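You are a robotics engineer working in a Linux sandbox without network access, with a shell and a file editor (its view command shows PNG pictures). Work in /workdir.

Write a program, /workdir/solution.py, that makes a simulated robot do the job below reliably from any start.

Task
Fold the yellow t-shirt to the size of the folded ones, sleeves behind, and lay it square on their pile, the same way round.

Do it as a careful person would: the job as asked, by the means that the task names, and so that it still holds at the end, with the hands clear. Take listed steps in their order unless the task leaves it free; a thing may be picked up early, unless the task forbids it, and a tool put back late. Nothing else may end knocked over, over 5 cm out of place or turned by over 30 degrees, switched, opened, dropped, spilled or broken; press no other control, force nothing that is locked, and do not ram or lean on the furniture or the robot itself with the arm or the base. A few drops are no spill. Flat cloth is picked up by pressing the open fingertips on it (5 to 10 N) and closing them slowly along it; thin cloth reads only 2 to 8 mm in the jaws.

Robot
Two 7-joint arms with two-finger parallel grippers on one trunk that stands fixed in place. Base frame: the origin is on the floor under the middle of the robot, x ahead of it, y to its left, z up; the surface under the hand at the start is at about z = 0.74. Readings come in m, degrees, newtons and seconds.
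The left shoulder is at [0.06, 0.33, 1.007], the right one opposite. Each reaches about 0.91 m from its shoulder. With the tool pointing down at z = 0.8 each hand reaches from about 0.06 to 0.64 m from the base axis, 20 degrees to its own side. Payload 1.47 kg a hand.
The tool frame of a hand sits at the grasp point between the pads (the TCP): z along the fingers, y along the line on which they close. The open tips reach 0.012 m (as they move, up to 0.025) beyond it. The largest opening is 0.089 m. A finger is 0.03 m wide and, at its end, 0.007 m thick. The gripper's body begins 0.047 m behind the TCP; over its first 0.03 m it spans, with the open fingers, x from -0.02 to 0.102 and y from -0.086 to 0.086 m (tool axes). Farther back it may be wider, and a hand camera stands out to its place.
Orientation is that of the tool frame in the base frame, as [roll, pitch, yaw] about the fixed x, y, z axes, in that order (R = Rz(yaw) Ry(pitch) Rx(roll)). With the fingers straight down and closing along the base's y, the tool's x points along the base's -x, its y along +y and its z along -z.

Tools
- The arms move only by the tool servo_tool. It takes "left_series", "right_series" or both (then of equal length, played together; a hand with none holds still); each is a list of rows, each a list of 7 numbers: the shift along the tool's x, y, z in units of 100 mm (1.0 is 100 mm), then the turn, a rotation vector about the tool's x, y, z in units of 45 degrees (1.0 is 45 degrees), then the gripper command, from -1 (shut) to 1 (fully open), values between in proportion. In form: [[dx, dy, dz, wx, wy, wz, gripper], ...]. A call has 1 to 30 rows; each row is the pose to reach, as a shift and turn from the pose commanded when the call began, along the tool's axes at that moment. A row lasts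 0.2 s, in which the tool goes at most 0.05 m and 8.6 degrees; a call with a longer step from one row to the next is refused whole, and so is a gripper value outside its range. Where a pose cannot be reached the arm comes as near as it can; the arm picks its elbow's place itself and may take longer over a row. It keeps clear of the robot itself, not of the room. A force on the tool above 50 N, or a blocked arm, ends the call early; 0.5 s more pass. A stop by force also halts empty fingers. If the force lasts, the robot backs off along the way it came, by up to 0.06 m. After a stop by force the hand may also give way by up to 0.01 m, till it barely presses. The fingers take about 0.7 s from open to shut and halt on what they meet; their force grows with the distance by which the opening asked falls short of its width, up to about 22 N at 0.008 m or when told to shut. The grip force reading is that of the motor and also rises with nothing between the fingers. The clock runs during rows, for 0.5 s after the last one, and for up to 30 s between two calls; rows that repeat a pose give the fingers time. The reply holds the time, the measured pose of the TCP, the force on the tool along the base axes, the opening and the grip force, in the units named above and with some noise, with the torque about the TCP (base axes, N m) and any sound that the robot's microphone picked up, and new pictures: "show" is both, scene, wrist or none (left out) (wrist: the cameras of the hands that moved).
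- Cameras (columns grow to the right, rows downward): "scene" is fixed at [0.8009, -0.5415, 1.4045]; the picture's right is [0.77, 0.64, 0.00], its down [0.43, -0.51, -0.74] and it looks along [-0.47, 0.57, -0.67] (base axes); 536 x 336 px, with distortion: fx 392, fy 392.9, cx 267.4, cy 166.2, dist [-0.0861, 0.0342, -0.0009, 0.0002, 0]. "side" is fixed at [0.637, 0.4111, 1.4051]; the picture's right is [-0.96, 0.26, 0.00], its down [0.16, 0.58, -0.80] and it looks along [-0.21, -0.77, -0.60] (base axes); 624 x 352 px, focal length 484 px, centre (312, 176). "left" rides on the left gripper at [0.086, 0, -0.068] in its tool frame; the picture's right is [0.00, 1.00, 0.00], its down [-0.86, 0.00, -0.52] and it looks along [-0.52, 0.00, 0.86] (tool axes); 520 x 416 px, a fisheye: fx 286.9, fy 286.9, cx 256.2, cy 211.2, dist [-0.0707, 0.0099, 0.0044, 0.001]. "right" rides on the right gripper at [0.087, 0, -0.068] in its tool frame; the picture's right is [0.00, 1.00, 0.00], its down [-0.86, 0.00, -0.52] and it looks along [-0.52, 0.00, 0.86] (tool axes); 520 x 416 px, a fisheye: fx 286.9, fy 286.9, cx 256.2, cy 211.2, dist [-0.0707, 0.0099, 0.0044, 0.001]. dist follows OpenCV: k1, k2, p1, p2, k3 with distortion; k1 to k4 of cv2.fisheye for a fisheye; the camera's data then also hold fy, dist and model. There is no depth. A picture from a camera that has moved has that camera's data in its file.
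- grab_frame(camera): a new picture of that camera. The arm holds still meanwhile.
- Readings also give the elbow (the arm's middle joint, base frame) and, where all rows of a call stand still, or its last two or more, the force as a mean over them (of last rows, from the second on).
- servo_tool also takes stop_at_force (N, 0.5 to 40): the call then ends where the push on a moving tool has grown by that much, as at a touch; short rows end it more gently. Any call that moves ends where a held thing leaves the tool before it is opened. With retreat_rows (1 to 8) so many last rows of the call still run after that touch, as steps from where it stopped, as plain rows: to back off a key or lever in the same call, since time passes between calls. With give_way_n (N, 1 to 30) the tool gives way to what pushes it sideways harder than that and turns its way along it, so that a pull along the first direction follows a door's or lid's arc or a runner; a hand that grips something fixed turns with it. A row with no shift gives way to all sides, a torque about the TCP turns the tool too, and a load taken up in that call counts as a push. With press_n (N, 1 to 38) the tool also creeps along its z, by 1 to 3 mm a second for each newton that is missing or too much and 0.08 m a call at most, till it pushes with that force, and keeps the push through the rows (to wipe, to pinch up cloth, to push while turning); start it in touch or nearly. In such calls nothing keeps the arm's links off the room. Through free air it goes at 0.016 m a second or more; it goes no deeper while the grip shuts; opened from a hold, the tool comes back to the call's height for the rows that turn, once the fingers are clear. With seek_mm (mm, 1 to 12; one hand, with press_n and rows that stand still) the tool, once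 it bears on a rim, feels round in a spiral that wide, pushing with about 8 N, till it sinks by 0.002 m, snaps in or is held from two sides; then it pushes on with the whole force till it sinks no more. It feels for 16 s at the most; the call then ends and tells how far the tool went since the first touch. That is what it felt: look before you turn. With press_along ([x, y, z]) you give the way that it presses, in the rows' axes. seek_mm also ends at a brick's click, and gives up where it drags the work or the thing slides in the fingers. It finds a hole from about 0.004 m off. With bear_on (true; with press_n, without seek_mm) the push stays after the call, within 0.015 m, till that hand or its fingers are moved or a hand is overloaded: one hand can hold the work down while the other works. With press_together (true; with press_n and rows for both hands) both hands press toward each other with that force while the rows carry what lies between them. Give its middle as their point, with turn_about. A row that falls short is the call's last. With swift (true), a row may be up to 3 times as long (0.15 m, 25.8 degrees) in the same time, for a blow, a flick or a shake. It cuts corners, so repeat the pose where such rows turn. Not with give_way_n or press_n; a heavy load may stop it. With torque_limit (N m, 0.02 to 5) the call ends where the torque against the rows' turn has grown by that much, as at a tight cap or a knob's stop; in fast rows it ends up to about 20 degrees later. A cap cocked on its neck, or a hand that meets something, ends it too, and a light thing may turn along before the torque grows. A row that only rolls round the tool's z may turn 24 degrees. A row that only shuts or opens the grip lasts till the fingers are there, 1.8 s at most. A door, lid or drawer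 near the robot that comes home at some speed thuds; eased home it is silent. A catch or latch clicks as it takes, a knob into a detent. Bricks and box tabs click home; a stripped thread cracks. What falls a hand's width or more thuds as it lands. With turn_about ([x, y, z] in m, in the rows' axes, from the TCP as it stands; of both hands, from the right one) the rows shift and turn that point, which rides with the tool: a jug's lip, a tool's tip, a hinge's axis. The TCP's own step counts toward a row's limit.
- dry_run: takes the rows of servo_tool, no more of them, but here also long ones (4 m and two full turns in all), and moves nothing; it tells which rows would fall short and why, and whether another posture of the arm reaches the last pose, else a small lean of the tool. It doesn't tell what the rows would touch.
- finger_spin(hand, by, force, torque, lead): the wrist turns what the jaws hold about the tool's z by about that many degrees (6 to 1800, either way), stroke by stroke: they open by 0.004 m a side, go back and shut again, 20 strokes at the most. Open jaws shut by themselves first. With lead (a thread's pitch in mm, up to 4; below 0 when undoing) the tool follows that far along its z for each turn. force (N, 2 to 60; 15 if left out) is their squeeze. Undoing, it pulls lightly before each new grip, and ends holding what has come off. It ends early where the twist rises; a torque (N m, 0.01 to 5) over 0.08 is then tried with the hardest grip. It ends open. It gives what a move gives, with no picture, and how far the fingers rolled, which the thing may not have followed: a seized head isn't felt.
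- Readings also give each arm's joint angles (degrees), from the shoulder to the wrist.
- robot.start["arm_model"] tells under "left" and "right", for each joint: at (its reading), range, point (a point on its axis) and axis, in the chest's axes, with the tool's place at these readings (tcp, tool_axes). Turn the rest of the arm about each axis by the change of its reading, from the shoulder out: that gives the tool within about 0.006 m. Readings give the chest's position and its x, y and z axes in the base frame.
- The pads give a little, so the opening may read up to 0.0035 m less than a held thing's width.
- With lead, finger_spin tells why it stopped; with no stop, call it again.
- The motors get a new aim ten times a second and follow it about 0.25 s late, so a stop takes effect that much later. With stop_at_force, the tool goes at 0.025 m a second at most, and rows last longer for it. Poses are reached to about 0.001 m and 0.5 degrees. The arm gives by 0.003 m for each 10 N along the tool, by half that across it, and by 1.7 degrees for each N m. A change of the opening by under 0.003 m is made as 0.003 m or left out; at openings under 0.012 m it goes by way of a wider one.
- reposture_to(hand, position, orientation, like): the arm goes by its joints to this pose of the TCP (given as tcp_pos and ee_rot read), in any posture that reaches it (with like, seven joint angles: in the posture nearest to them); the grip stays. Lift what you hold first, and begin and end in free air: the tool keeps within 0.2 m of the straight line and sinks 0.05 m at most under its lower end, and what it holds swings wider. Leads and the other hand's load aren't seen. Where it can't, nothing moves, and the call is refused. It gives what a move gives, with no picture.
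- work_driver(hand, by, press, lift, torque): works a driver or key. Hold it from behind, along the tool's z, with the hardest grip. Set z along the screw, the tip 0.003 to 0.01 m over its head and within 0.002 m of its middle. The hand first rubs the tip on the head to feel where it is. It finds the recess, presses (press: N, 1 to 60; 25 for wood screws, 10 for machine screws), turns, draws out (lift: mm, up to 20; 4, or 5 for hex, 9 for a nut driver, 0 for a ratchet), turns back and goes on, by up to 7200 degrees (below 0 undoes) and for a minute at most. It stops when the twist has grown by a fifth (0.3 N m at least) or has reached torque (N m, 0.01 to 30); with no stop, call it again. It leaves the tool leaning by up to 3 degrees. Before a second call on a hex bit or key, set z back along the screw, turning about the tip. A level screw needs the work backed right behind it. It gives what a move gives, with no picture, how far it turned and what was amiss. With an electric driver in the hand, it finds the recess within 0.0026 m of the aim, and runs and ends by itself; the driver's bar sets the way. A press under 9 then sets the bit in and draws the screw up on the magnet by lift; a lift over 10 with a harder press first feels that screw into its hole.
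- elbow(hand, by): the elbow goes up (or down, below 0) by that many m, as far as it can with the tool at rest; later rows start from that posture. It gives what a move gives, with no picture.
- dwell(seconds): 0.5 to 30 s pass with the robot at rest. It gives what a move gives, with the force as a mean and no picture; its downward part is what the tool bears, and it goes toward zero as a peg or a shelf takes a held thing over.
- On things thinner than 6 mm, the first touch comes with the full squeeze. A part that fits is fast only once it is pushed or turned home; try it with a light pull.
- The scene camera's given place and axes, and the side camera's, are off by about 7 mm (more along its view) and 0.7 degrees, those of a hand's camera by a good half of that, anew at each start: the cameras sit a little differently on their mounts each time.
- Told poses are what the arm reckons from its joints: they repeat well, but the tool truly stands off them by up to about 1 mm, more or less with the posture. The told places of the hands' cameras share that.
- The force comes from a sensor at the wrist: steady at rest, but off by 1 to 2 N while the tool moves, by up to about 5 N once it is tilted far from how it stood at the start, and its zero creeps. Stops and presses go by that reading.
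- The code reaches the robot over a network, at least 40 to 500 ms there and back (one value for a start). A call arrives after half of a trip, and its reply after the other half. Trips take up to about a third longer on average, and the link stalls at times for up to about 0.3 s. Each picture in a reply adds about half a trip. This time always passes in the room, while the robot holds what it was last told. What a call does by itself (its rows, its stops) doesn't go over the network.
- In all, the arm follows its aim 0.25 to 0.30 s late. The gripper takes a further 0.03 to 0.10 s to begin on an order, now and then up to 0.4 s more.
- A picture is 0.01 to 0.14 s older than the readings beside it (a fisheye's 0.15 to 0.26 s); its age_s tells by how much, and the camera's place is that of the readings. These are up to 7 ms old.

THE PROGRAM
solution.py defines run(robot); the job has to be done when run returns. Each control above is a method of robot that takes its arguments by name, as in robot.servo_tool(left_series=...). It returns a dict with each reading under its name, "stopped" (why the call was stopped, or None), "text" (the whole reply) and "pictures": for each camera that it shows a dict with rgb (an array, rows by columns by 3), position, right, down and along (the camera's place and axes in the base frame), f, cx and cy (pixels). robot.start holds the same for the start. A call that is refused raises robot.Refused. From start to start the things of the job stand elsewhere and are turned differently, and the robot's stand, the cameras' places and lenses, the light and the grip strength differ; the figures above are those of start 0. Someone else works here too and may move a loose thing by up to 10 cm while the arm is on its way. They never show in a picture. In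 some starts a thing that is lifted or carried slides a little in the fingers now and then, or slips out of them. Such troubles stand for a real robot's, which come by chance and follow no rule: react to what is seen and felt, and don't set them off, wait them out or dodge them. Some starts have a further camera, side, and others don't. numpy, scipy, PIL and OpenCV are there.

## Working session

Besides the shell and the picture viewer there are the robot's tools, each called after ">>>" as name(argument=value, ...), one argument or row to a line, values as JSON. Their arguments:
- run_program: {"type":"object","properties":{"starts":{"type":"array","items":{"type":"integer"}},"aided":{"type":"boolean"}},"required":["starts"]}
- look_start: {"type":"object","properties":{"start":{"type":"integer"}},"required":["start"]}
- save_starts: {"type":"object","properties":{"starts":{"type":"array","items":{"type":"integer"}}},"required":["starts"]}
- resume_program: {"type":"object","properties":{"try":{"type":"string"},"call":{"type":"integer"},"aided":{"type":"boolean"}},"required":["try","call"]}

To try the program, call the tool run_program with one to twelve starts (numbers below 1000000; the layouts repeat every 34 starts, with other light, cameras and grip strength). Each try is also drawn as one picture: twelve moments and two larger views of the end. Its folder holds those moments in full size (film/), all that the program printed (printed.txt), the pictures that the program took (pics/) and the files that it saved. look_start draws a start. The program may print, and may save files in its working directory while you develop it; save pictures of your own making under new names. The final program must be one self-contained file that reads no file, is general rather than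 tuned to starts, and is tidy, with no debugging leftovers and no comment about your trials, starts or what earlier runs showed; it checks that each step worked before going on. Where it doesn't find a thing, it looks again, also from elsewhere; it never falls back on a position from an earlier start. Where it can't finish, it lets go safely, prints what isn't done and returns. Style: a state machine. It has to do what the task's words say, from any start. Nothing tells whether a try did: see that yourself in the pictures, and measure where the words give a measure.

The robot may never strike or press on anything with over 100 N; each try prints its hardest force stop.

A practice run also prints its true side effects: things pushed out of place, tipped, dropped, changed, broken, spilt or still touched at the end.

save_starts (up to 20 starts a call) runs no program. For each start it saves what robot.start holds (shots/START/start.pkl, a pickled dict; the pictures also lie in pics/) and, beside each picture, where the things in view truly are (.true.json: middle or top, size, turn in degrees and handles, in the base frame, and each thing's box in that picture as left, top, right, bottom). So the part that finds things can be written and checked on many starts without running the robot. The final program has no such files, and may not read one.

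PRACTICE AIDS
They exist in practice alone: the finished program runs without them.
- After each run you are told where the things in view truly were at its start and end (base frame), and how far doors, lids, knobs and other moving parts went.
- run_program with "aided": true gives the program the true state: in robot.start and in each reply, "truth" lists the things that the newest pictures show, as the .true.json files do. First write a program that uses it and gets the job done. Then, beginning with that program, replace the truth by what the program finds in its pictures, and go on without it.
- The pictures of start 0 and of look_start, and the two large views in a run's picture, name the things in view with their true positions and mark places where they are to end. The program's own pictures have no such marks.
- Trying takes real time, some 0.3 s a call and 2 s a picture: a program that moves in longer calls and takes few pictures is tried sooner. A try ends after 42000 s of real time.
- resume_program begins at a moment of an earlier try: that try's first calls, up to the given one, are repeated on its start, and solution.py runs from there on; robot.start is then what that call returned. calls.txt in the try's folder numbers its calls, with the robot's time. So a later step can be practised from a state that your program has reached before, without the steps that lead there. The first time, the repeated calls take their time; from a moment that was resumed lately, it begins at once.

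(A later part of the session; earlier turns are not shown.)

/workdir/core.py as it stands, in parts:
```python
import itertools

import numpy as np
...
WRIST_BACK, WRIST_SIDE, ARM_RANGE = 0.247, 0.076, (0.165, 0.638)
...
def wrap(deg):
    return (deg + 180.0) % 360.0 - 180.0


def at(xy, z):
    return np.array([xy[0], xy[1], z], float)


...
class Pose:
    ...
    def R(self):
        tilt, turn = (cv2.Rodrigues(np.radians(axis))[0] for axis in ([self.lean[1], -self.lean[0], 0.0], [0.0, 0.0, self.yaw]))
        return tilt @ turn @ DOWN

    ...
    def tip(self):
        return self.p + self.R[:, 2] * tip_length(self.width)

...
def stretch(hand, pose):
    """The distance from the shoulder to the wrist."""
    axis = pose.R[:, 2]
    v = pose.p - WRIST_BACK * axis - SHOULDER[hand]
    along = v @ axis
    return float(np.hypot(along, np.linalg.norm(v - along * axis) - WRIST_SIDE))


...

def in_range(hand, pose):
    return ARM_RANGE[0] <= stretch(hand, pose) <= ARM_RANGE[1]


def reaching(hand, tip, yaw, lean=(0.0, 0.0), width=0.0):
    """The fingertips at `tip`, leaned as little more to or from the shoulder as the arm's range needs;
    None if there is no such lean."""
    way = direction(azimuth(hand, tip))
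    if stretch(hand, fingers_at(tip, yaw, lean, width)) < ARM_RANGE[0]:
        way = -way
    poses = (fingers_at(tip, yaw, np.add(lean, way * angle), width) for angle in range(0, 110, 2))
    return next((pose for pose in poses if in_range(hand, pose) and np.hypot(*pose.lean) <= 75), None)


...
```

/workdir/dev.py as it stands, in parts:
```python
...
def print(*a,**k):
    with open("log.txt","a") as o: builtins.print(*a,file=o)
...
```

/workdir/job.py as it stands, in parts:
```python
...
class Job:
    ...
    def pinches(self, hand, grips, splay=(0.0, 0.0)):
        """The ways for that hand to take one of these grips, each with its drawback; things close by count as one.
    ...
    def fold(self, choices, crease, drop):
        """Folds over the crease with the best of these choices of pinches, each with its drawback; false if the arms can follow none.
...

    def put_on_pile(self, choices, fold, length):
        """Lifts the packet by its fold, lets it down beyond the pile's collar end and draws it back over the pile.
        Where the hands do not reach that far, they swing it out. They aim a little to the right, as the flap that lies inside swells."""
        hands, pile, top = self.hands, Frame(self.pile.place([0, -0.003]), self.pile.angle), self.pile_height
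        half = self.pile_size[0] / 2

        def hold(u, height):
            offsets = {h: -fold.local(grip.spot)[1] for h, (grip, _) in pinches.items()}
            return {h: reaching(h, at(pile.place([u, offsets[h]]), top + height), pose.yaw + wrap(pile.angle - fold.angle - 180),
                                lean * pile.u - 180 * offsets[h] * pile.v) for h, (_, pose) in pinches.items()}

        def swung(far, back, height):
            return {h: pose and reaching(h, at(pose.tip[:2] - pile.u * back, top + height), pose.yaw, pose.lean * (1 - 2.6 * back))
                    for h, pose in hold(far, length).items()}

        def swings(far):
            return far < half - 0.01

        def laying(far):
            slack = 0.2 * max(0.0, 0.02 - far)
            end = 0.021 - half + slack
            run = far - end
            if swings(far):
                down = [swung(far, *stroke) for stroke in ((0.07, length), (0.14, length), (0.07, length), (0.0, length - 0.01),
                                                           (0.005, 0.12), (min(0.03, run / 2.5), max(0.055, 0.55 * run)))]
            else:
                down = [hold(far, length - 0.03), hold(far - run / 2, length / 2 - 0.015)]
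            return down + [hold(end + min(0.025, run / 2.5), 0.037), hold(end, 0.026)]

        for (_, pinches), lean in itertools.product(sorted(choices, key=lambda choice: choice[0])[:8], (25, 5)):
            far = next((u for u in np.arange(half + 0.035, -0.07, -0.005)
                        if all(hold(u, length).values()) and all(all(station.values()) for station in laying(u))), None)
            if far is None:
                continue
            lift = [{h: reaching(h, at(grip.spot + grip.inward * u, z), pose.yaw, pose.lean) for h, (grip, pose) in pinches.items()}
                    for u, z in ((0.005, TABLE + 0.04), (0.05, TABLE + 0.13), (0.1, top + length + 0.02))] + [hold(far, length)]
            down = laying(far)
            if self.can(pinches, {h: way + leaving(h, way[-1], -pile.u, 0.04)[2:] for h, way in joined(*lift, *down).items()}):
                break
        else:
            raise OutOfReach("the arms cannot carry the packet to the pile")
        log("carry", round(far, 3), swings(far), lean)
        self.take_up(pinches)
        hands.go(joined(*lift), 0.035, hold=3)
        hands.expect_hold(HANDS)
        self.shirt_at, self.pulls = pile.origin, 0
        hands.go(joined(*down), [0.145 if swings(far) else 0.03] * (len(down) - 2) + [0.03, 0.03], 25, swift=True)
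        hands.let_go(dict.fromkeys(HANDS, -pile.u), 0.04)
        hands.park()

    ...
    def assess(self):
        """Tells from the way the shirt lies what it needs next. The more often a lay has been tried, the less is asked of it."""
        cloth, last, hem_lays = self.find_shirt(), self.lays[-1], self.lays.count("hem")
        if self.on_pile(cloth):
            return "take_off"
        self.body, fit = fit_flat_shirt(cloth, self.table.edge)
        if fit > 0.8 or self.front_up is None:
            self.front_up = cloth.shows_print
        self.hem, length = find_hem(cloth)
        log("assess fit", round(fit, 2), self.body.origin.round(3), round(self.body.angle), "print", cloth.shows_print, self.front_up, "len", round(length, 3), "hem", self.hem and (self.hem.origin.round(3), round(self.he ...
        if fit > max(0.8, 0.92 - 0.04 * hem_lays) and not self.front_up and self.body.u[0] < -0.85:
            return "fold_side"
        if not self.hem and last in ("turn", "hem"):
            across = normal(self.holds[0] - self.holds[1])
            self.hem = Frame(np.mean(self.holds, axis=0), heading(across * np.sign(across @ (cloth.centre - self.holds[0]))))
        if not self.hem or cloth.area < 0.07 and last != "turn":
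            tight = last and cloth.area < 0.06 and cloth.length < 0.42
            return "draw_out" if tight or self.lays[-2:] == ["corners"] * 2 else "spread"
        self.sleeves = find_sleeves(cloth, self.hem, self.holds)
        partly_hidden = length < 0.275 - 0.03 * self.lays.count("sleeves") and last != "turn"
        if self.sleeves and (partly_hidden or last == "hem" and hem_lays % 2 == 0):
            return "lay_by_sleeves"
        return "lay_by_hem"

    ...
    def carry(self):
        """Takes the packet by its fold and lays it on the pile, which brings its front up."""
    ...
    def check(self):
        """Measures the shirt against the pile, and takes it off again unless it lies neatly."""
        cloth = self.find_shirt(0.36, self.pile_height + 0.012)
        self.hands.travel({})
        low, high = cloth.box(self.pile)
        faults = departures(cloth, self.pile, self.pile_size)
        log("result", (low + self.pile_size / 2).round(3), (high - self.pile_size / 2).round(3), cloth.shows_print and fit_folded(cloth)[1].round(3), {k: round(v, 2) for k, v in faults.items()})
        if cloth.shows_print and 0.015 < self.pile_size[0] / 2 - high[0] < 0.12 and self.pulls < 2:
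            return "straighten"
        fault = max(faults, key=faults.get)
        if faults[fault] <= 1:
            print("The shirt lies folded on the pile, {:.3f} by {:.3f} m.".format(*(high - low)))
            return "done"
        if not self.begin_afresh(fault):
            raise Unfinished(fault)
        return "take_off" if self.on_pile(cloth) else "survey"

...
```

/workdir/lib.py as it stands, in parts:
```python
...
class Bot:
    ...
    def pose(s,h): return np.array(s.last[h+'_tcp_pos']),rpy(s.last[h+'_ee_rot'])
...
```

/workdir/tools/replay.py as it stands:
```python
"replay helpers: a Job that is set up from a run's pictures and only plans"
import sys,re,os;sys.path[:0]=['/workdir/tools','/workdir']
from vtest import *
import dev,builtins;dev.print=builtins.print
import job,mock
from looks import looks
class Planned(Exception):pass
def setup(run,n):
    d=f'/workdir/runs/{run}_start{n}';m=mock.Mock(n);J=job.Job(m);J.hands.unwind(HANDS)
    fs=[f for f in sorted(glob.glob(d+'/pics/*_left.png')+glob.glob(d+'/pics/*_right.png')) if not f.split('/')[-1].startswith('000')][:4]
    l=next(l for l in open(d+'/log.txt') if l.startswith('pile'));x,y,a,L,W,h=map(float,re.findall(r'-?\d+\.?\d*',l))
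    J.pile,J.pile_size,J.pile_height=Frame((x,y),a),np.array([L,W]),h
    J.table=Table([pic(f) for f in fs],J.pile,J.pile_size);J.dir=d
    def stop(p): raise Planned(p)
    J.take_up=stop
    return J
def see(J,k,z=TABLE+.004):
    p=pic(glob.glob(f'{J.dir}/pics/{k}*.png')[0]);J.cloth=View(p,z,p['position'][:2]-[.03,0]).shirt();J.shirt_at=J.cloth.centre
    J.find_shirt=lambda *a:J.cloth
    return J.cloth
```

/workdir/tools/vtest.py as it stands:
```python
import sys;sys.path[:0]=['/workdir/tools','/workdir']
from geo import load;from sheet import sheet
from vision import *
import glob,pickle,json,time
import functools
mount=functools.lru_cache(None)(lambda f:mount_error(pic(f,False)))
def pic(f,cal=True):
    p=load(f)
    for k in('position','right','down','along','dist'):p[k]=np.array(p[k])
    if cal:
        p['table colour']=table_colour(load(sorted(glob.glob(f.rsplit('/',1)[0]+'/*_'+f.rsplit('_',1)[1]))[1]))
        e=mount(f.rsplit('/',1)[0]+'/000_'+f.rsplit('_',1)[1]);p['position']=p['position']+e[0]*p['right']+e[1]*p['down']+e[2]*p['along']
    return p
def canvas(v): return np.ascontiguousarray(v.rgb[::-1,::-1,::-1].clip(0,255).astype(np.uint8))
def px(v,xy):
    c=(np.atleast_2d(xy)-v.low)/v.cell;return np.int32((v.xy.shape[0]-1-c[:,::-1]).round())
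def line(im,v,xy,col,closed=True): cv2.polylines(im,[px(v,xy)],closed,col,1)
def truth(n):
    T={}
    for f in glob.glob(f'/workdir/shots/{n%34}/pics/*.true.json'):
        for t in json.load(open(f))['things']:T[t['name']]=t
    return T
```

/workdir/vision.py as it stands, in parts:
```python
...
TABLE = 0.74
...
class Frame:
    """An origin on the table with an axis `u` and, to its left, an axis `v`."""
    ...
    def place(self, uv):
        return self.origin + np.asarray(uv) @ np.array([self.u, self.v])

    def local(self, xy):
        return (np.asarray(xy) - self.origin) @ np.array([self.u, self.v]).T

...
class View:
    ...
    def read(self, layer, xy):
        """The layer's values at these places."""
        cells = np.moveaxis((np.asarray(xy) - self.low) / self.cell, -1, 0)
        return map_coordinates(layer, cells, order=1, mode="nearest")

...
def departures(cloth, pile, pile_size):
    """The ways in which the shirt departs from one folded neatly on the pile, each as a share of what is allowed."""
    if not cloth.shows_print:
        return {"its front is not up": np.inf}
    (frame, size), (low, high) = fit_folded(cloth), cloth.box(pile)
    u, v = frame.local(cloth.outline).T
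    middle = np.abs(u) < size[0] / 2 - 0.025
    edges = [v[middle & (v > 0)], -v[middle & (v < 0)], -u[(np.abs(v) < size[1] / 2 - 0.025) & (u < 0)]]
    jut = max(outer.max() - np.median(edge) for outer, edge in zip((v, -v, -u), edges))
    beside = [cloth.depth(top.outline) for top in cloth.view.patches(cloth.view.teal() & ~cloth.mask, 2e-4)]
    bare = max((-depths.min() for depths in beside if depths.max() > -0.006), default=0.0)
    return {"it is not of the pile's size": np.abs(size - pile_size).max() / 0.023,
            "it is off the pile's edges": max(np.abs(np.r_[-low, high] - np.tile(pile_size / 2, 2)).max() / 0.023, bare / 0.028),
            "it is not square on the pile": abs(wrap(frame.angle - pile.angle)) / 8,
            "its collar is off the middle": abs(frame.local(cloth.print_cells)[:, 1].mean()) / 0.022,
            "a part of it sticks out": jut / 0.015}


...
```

```bash
cd /workdir; python3 - <<'E'
def edit(f,*pairs):
    s=open(f).read()
    for a,b in pairs:
        assert s.count(a)==1,(f,s.count(a),a)
        s=s.replace(a,b)
    open(f,'w').write(s)
edit('core.py',
('''def in_range(hand, pose):
    return ARM_RANGE[0] <= stretch(hand, pose) <= ARM_RANGE[1]
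''','''def in_range(hand, pose, beyond=0.0):
    """Whether the pose lies in the arm's easy range, or no more than so far beyond it."""
    return ARM_RANGE[0] <= stretch(hand, pose) <= ARM_RANGE[1] + beyond
'''),
('def reaching(hand, tip, yaw, lean=(0.0, 0.0), width=0.0):','def reaching(hand, tip, yaw, lean=(0.0, 0.0), width=0.0, beyond=0.0):'),
('if in_range(hand, pose) and np.hypot','if in_range(hand, pose, beyond) and np.hypot'))
edit('vision.py',
('''np.abs(size - pile_size).max() / 0.023,''','''np.abs(size - pile_size).max() / 0.025,'''),
('''np.tile(pile_size / 2, 2)).max() / 0.023, bare / 0.028),''','''np.tile(pile_size / 2, 2)).max() / 0.025, bare / 0.03),'''),
('''pile.angle)) / 8,''','''pile.angle)) / 8.5,'''),
('''[:, 1].mean()) / 0.022,''','''[:, 1].mean()) / 0.024,'''))
s=open('job.py').read()
a=s.index('    def put_on_pile');b=s.index('        for (_, pinches), lean in itertools.product(sorted(choices')
s=s[:a]+'''    def put_on_pile(self, choices, fold, length):
        """Lifts the packet by its fold, lets it down beyond the pile's collar end and draws it back over the pile.
        Where the hands do not reach that far, they swing it out and drop as it flies; an upright hand stays higher, as cloth hangs lower from it.
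        They aim a little to the right, as the flap that lies inside swells."""
        hands, pile, top = self.hands, Frame(self.pile.place([0, -0.003]), self.pile.angle), self.pile_height
        half = self.pile_size[0] / 2
        end, reach = 0.021 - half, functools.partial(reaching, beyond=0.005)

        def hold(u, height):
            offsets = {h: -fold.local(grip.spot)[1] for h, (grip, _) in pinches.items()}
            return {h: reach(h, at(pile.place([u, offsets[h]]), top + height), pose.yaw + wrap(pile.angle - fold.angle - 180),
                             lean * pile.u - 180 * offsets[h] * pile.v) for h, (_, pose) in pinches.items()}

        def swung(far, back, height):
            return {h: pose and reach(h, at(pose.tip[:2] - pile.u * back, top + height + 0.03 * max(0.0, -pose.R[2, 2] - 0.4)),
                                      pose.yaw, pose.lean * (1 - 2.6 * back)) for h, pose in hold(far, length).items()}

        def swings(far):
            return far < half - 0.01

        def laying(far):
            run = far - end
            if swings(far):
                strokes = [(0.07, length), (0.14, length), (0.07, length), (0.0, length - 0.008),
                           (0.005, max(length - 0.149, 0.55 * run + 0.02)), (min(0.03, run / 2.5), max(0.055, 0.55 * run))]
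                down = [swung(far, *stroke) for stroke in strokes]
            else:
                down = [hold(far, length - 0.03), hold(far - run / 2, length / 2 - 0.015)]
            return down + [hold(end + min(0.025, run / 2.5), 0.037), hold(end, 0.026)]

'''+s[b:]
open('job.py','w').write(s)
edit('job.py',
('np.arange(half + 0.035, -0.07, -0.005)','np.arange(half + 0.035, -0.07, -0.003)'),
('[0.145 if swings(far) else 0.03]','[0.149 if swings(far) else 0.03]'),
('''        if fit > max(0.8, 0.92 - 0.04 * hem_lays) and not self.front_up and self.body.u[0] < -0.85:
''','''        flat = fit > max(0.8, 0.92 - 0.04 * hem_lays) and cloth.area > 0.129 - 0.003 * hem_lays
        if flat and not self.front_up and self.body.u[0] < -0.85:
'''),
('''        if faults[fault] <= 1:
''','''        if faults[fault] <= (0.92 if self.attempt == 1 else 1):
'''),
('''"""Measures the shirt against the pile, and takes it off again unless it lies neatly."""''','''"""Measures the shirt against the pile, and takes it off again unless it lies neatly; of the first attempt a margin is asked."""'''),
('''Where the hands do not reach that far, they swing it out and drop as it flies; an upright hand stays higher, as cloth hangs lower from it.
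        They aim a little to the right, as the flap that lies inside swells."""''','''Where the hands do not reach that far, they swing it out and drop as it flies; an upright hand stays higher,
        as the cloth hangs lower from it. They aim a little to the right, as the flap that lies inside swells."""'''))
edit('core.py',('import itertools\n','import functools\nimport itertools\n'))
E
cat > /tmp/sw.py <<'E'
import sys,os;sys.path[:0]=['/workdir/tools','/workdir']
from replay import *
from job import *
for run,n,k,body,pile,size,h in (('023',304,'219',((.73,.054),180),((.5906,.508),28.9),(.2264,.1881),.7988),('023',474,'111',((.718,.073),-179),((.5845,.5054),28.6),(.225,.1863),.8025)):
    J=setup(run,n);J.body=Frame(*body);J.pile=Frame(*pile);J.pile_size=np.array(size);J.pile_height=h
    see(J,k if n==304 else '112',TABLE+.012);J.find_pile=lambda *a:None
    can=J.can
    def spy(p,ways):
        ok=can(p,ways)
        if ok:
            for hd,w in ways.items(): print(hd,[round(float(np.linalg.norm(a.p-b.p)),3) for a,b in zip(w[3:12],w[4:12])],[round(float(q.tip[2]-h),3) for q in w[3:12]],[round(np.hypot(*q.lean)) for q in w[3:12]])
        return ok
    J.can=spy
    try:J.carry()
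    except Planned as e: print('planned')
    except OutOfReach as e: print(e)
E
python3 /tmp/sw.py | cut -c1-260
```

```text
packet [0.214 0.168] [ 0.227 -0.079] [0.441 0.089]
left [0.07, 0.068, 0.068, 0.069, 0.141, 0.015, 0.034, 0.02] [0.219, 0.233, 0.232, 0.233, 0.226, 0.085, 0.074, 0.042, 0.031] [27, 22, 17, 22, 27, 27, 26, 27, 27]
right [0.068, 0.067, 0.067, 0.069, 0.141, 0.015, 0.016, 0.018] [0.224, 0.223, 0.222, 0.223, 0.217, 0.075, 0.065, 0.045, 0.034] [65, 53, 42, 53, 65, 65, 62, 49, 43]
carry -0.05 True 25
planned
packet [0.218 0.168] [ 0.223 -0.086] [0.441 0.081]
left [0.07, 0.068, 0.068, 0.069, 0.141, 0.019, 0.034, 0.022] [0.222, 0.236, 0.235, 0.236, 0.229, 0.088, 0.074, 0.042, 0.031] [27, 22, 17, 22, 27, 27, 26, 27, 27]
right [0.068, 0.067, 0.067, 0.069, 0.141, 0.019, 0.016, 0.019] [0.228, 0.227, 0.225, 0.227, 0.22, 0.079, 0.065, 0.045, 0.033] [67, 55, 43, 55, 67, 66, 64, 49, 41]
carry -0.045 True 25
planned
```

```bash
cd /workdir && ls && wc -l core.py vision.py job.py solution.py
```

```text
__pycache__
core.py
dev.py
exp.py
job.py
lib.py
old
pics
runs
shots
solution.py
start0
tools
v
vision.py
   244 core.py
   307 vision.py
   845 job.py
  1383 solution.py
  2779 total
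```

```bash
cd /workdir && cat tools/build.py && diff <(cat old/core_024.py) core.py; diff old/vision_024.py vision.py; diff old/job_024.py job.py
```

```text
"build.py [out]: core+vision+job without the dev lines, as one file"
import re,sys
HEAD='''"""Folds the yellow t-shirt like those on the pile and lays it on them.

The job is a state machine; each state looks with the hands' cameras, does one step and names the next state:

    survey -> assess -> fold_side (until both sides are in) -> fold_hem -> carry -> check -> done

assess has the shirt laid out anew (spread, draw_out, lay_by_sleeves, turn, lay_by_hem) until it lies flat on its front.
check has it pulled straight (straighten) or taken off the pile again (take_off) unless it lies neatly.
A step that goes wrong leads to recover. Lengths are in metres and angles in degrees, in the base frame.
"""
'''
parts=[open(f'/workdir/{n}.py').read() for n in('core','vision','job')]
out=[]
for p in parts:
    L=[l for l in p.split('\n') if not re.match(r'from (core|vision|dev) import|\s*log\(',l)]
    out.append('\n'.join(L).strip('\n'))
open(sys.argv[1] if sys.argv[1:] else '/workdir/solution.py','w').write(HEAD+'\n\n\n'.join(out)+'\n')
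0a1
> import functools
129,130c130,132
< def in_range(hand, pose):
<     return ARM_RANGE[0] <= stretch(hand, pose) <= ARM_RANGE[1]
---
> def in_range(hand, pose, beyond=0.0):
>     """Whether the pose lies in the arm's easy range, or no more than so far beyond it."""
>     return ARM_RANGE[0] <= stretch(hand, pose) <= ARM_RANGE[1] + beyond
133c135
< def reaching(hand, tip, yaw, lean=(0.0, 0.0), width=0.0):
---
> def reaching(hand, tip, yaw, lean=(0.0, 0.0), width=0.0, beyond=0.0):
140c142
<     return next((pose for pose in poses if in_range(hand, pose) and np.hypot(*pose.lean) <= 75), None)
---
>     return next((pose for pose in poses if in_range(hand, pose, beyond) and np.hypot(*pose.lean) <= 75), None)
274,277c274,277
<     return {"it is not of the pile's size": np.abs(size - pile_size).max() / 0.023,
<             "it is off the pile's edges": max(np.abs(np.r_[-low, high] - np.tile(pile_size / 2, 2)).max() / 0.023, bare / 0.028),
<             "it is not square on the pile": abs(wrap(frame.angle - pile.angle)) / 8,
<             "its collar is off the middle": abs(frame.local(cloth.print_cells)[:, 1].mean()) / 0.022,
---
>     return {"it is not of the pile's size": np.abs(size - pile_size).max() / 0.025,
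>             "it is off the pile's edges": max(np.abs(np.r_[-low, high] - np.tile(pile_size / 2, 2)).max() / 0.025, bare / 0.03),
>             "it is not square on the pile": abs(wrap(frame.angle - pile.angle)) / 8.5,
>             "its collar is off the middle": abs(frame.local(cloth.print_cells)[:, 1].mean()) / 0.024,
504c504,505
<         Where the hands do not reach that far, they swing it out. They aim a little to the right, as the flap that lies inside swells."""
---
>         Where the hands do not reach that far, they swing it out and drop as it flies; an upright hand stays higher,
>         as the cloth hangs lower from it. They aim a little to the right, as the flap that lies inside swells."""
506a508
>         end, reach = 0.021 - half, functools.partial(reaching, beyond=0.005)
510,511c512,513
<             return {h: reaching(h, at(pile.place([u, offsets[h]]), top + height), pose.yaw + wrap(pile.angle - fold.angle - 180),
<                                 lean * pile.u - 180 * offsets[h] * pile.v) for h, (_, pose) in pinches.items()}
---
>             return {h: reach(h, at(pile.place([u, offsets[h]]), top + height), pose.yaw + wrap(pile.angle - fold.angle - 180),
>                              lean * pile.u - 180 * offsets[h] * pile.v) for h, (_, pose) in pinches.items()}
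514,515c516,517
<             return {h: pose and reaching(h, at(pose.tip[:2] - pile.u * back, top + height), pose.yaw, pose.lean * (1 - 2.6 * back))
<                     for h, pose in hold(far, length).items()}
---
>             return {h: pose and reach(h, at(pose.tip[:2] - pile.u * back, top + height + 0.03 * max(0.0, -pose.R[2, 2] - 0.4)),
>                                       pose.yaw, pose.lean * (1 - 2.6 * back)) for h, pose in hold(far, length).items()}
521,522d522
<             slack = 0.2 * max(0.0, 0.02 - far)
<             end = 0.021 - half + slack
525,526c525,527
<                 down = [swung(far, *stroke) for stroke in ((0.07, length), (0.14, length), (0.07, length), (0.0, length - 0.01),
<                                                            (0.005, 0.12), (min(0.03, run / 2.5), max(0.055, 0.55 * run)))]
---
>                 strokes = [(0.07, length), (0.14, length), (0.07, length), (0.0, length - 0.008),
>                            (0.005, max(length - 0.149, 0.55 * run + 0.02)), (min(0.03, run / 2.5), max(0.055, 0.55 * run))]
>                 down = [swung(far, *stroke) for stroke in strokes]
532c533
<             far = next((u for u in np.arange(half + 0.035, -0.07, -0.005)
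---
>             far = next((u for u in np.arange(half + 0.035, -0.07, -0.003)
548c549
<         hands.go(joined(*down), [0.145 if swings(far) else 0.03] * (len(down) - 2) + [0.03, 0.03], 25, swift=True)
---
>         hands.go(joined(*down), [0.149 if swings(far) else 0.03] * (len(down) - 2) + [0.03, 0.03], 25, swift=True)
617c618,619
<         if fit > max(0.8, 0.92 - 0.04 * hem_lays) and not self.front_up and self.body.u[0] < -0.85:
---
>         flat = fit > max(0.8, 0.92 - 0.04 * hem_lays) and cloth.area > 0.129 - 0.003 * hem_lays
>         if flat and not self.front_up and self.body.u[0] < -0.85:
771c773
<         """Measures the shirt against the pile, and takes it off again unless it lies neatly."""
---
>         """Measures the shirt against the pile, and takes it off again unless it lies neatly; of the first attempt a margin is asked."""
780c782
<         if faults[fault] <= 1:
---
>         if faults[fault] <= (0.92 if self.attempt == 1 else 1):
```

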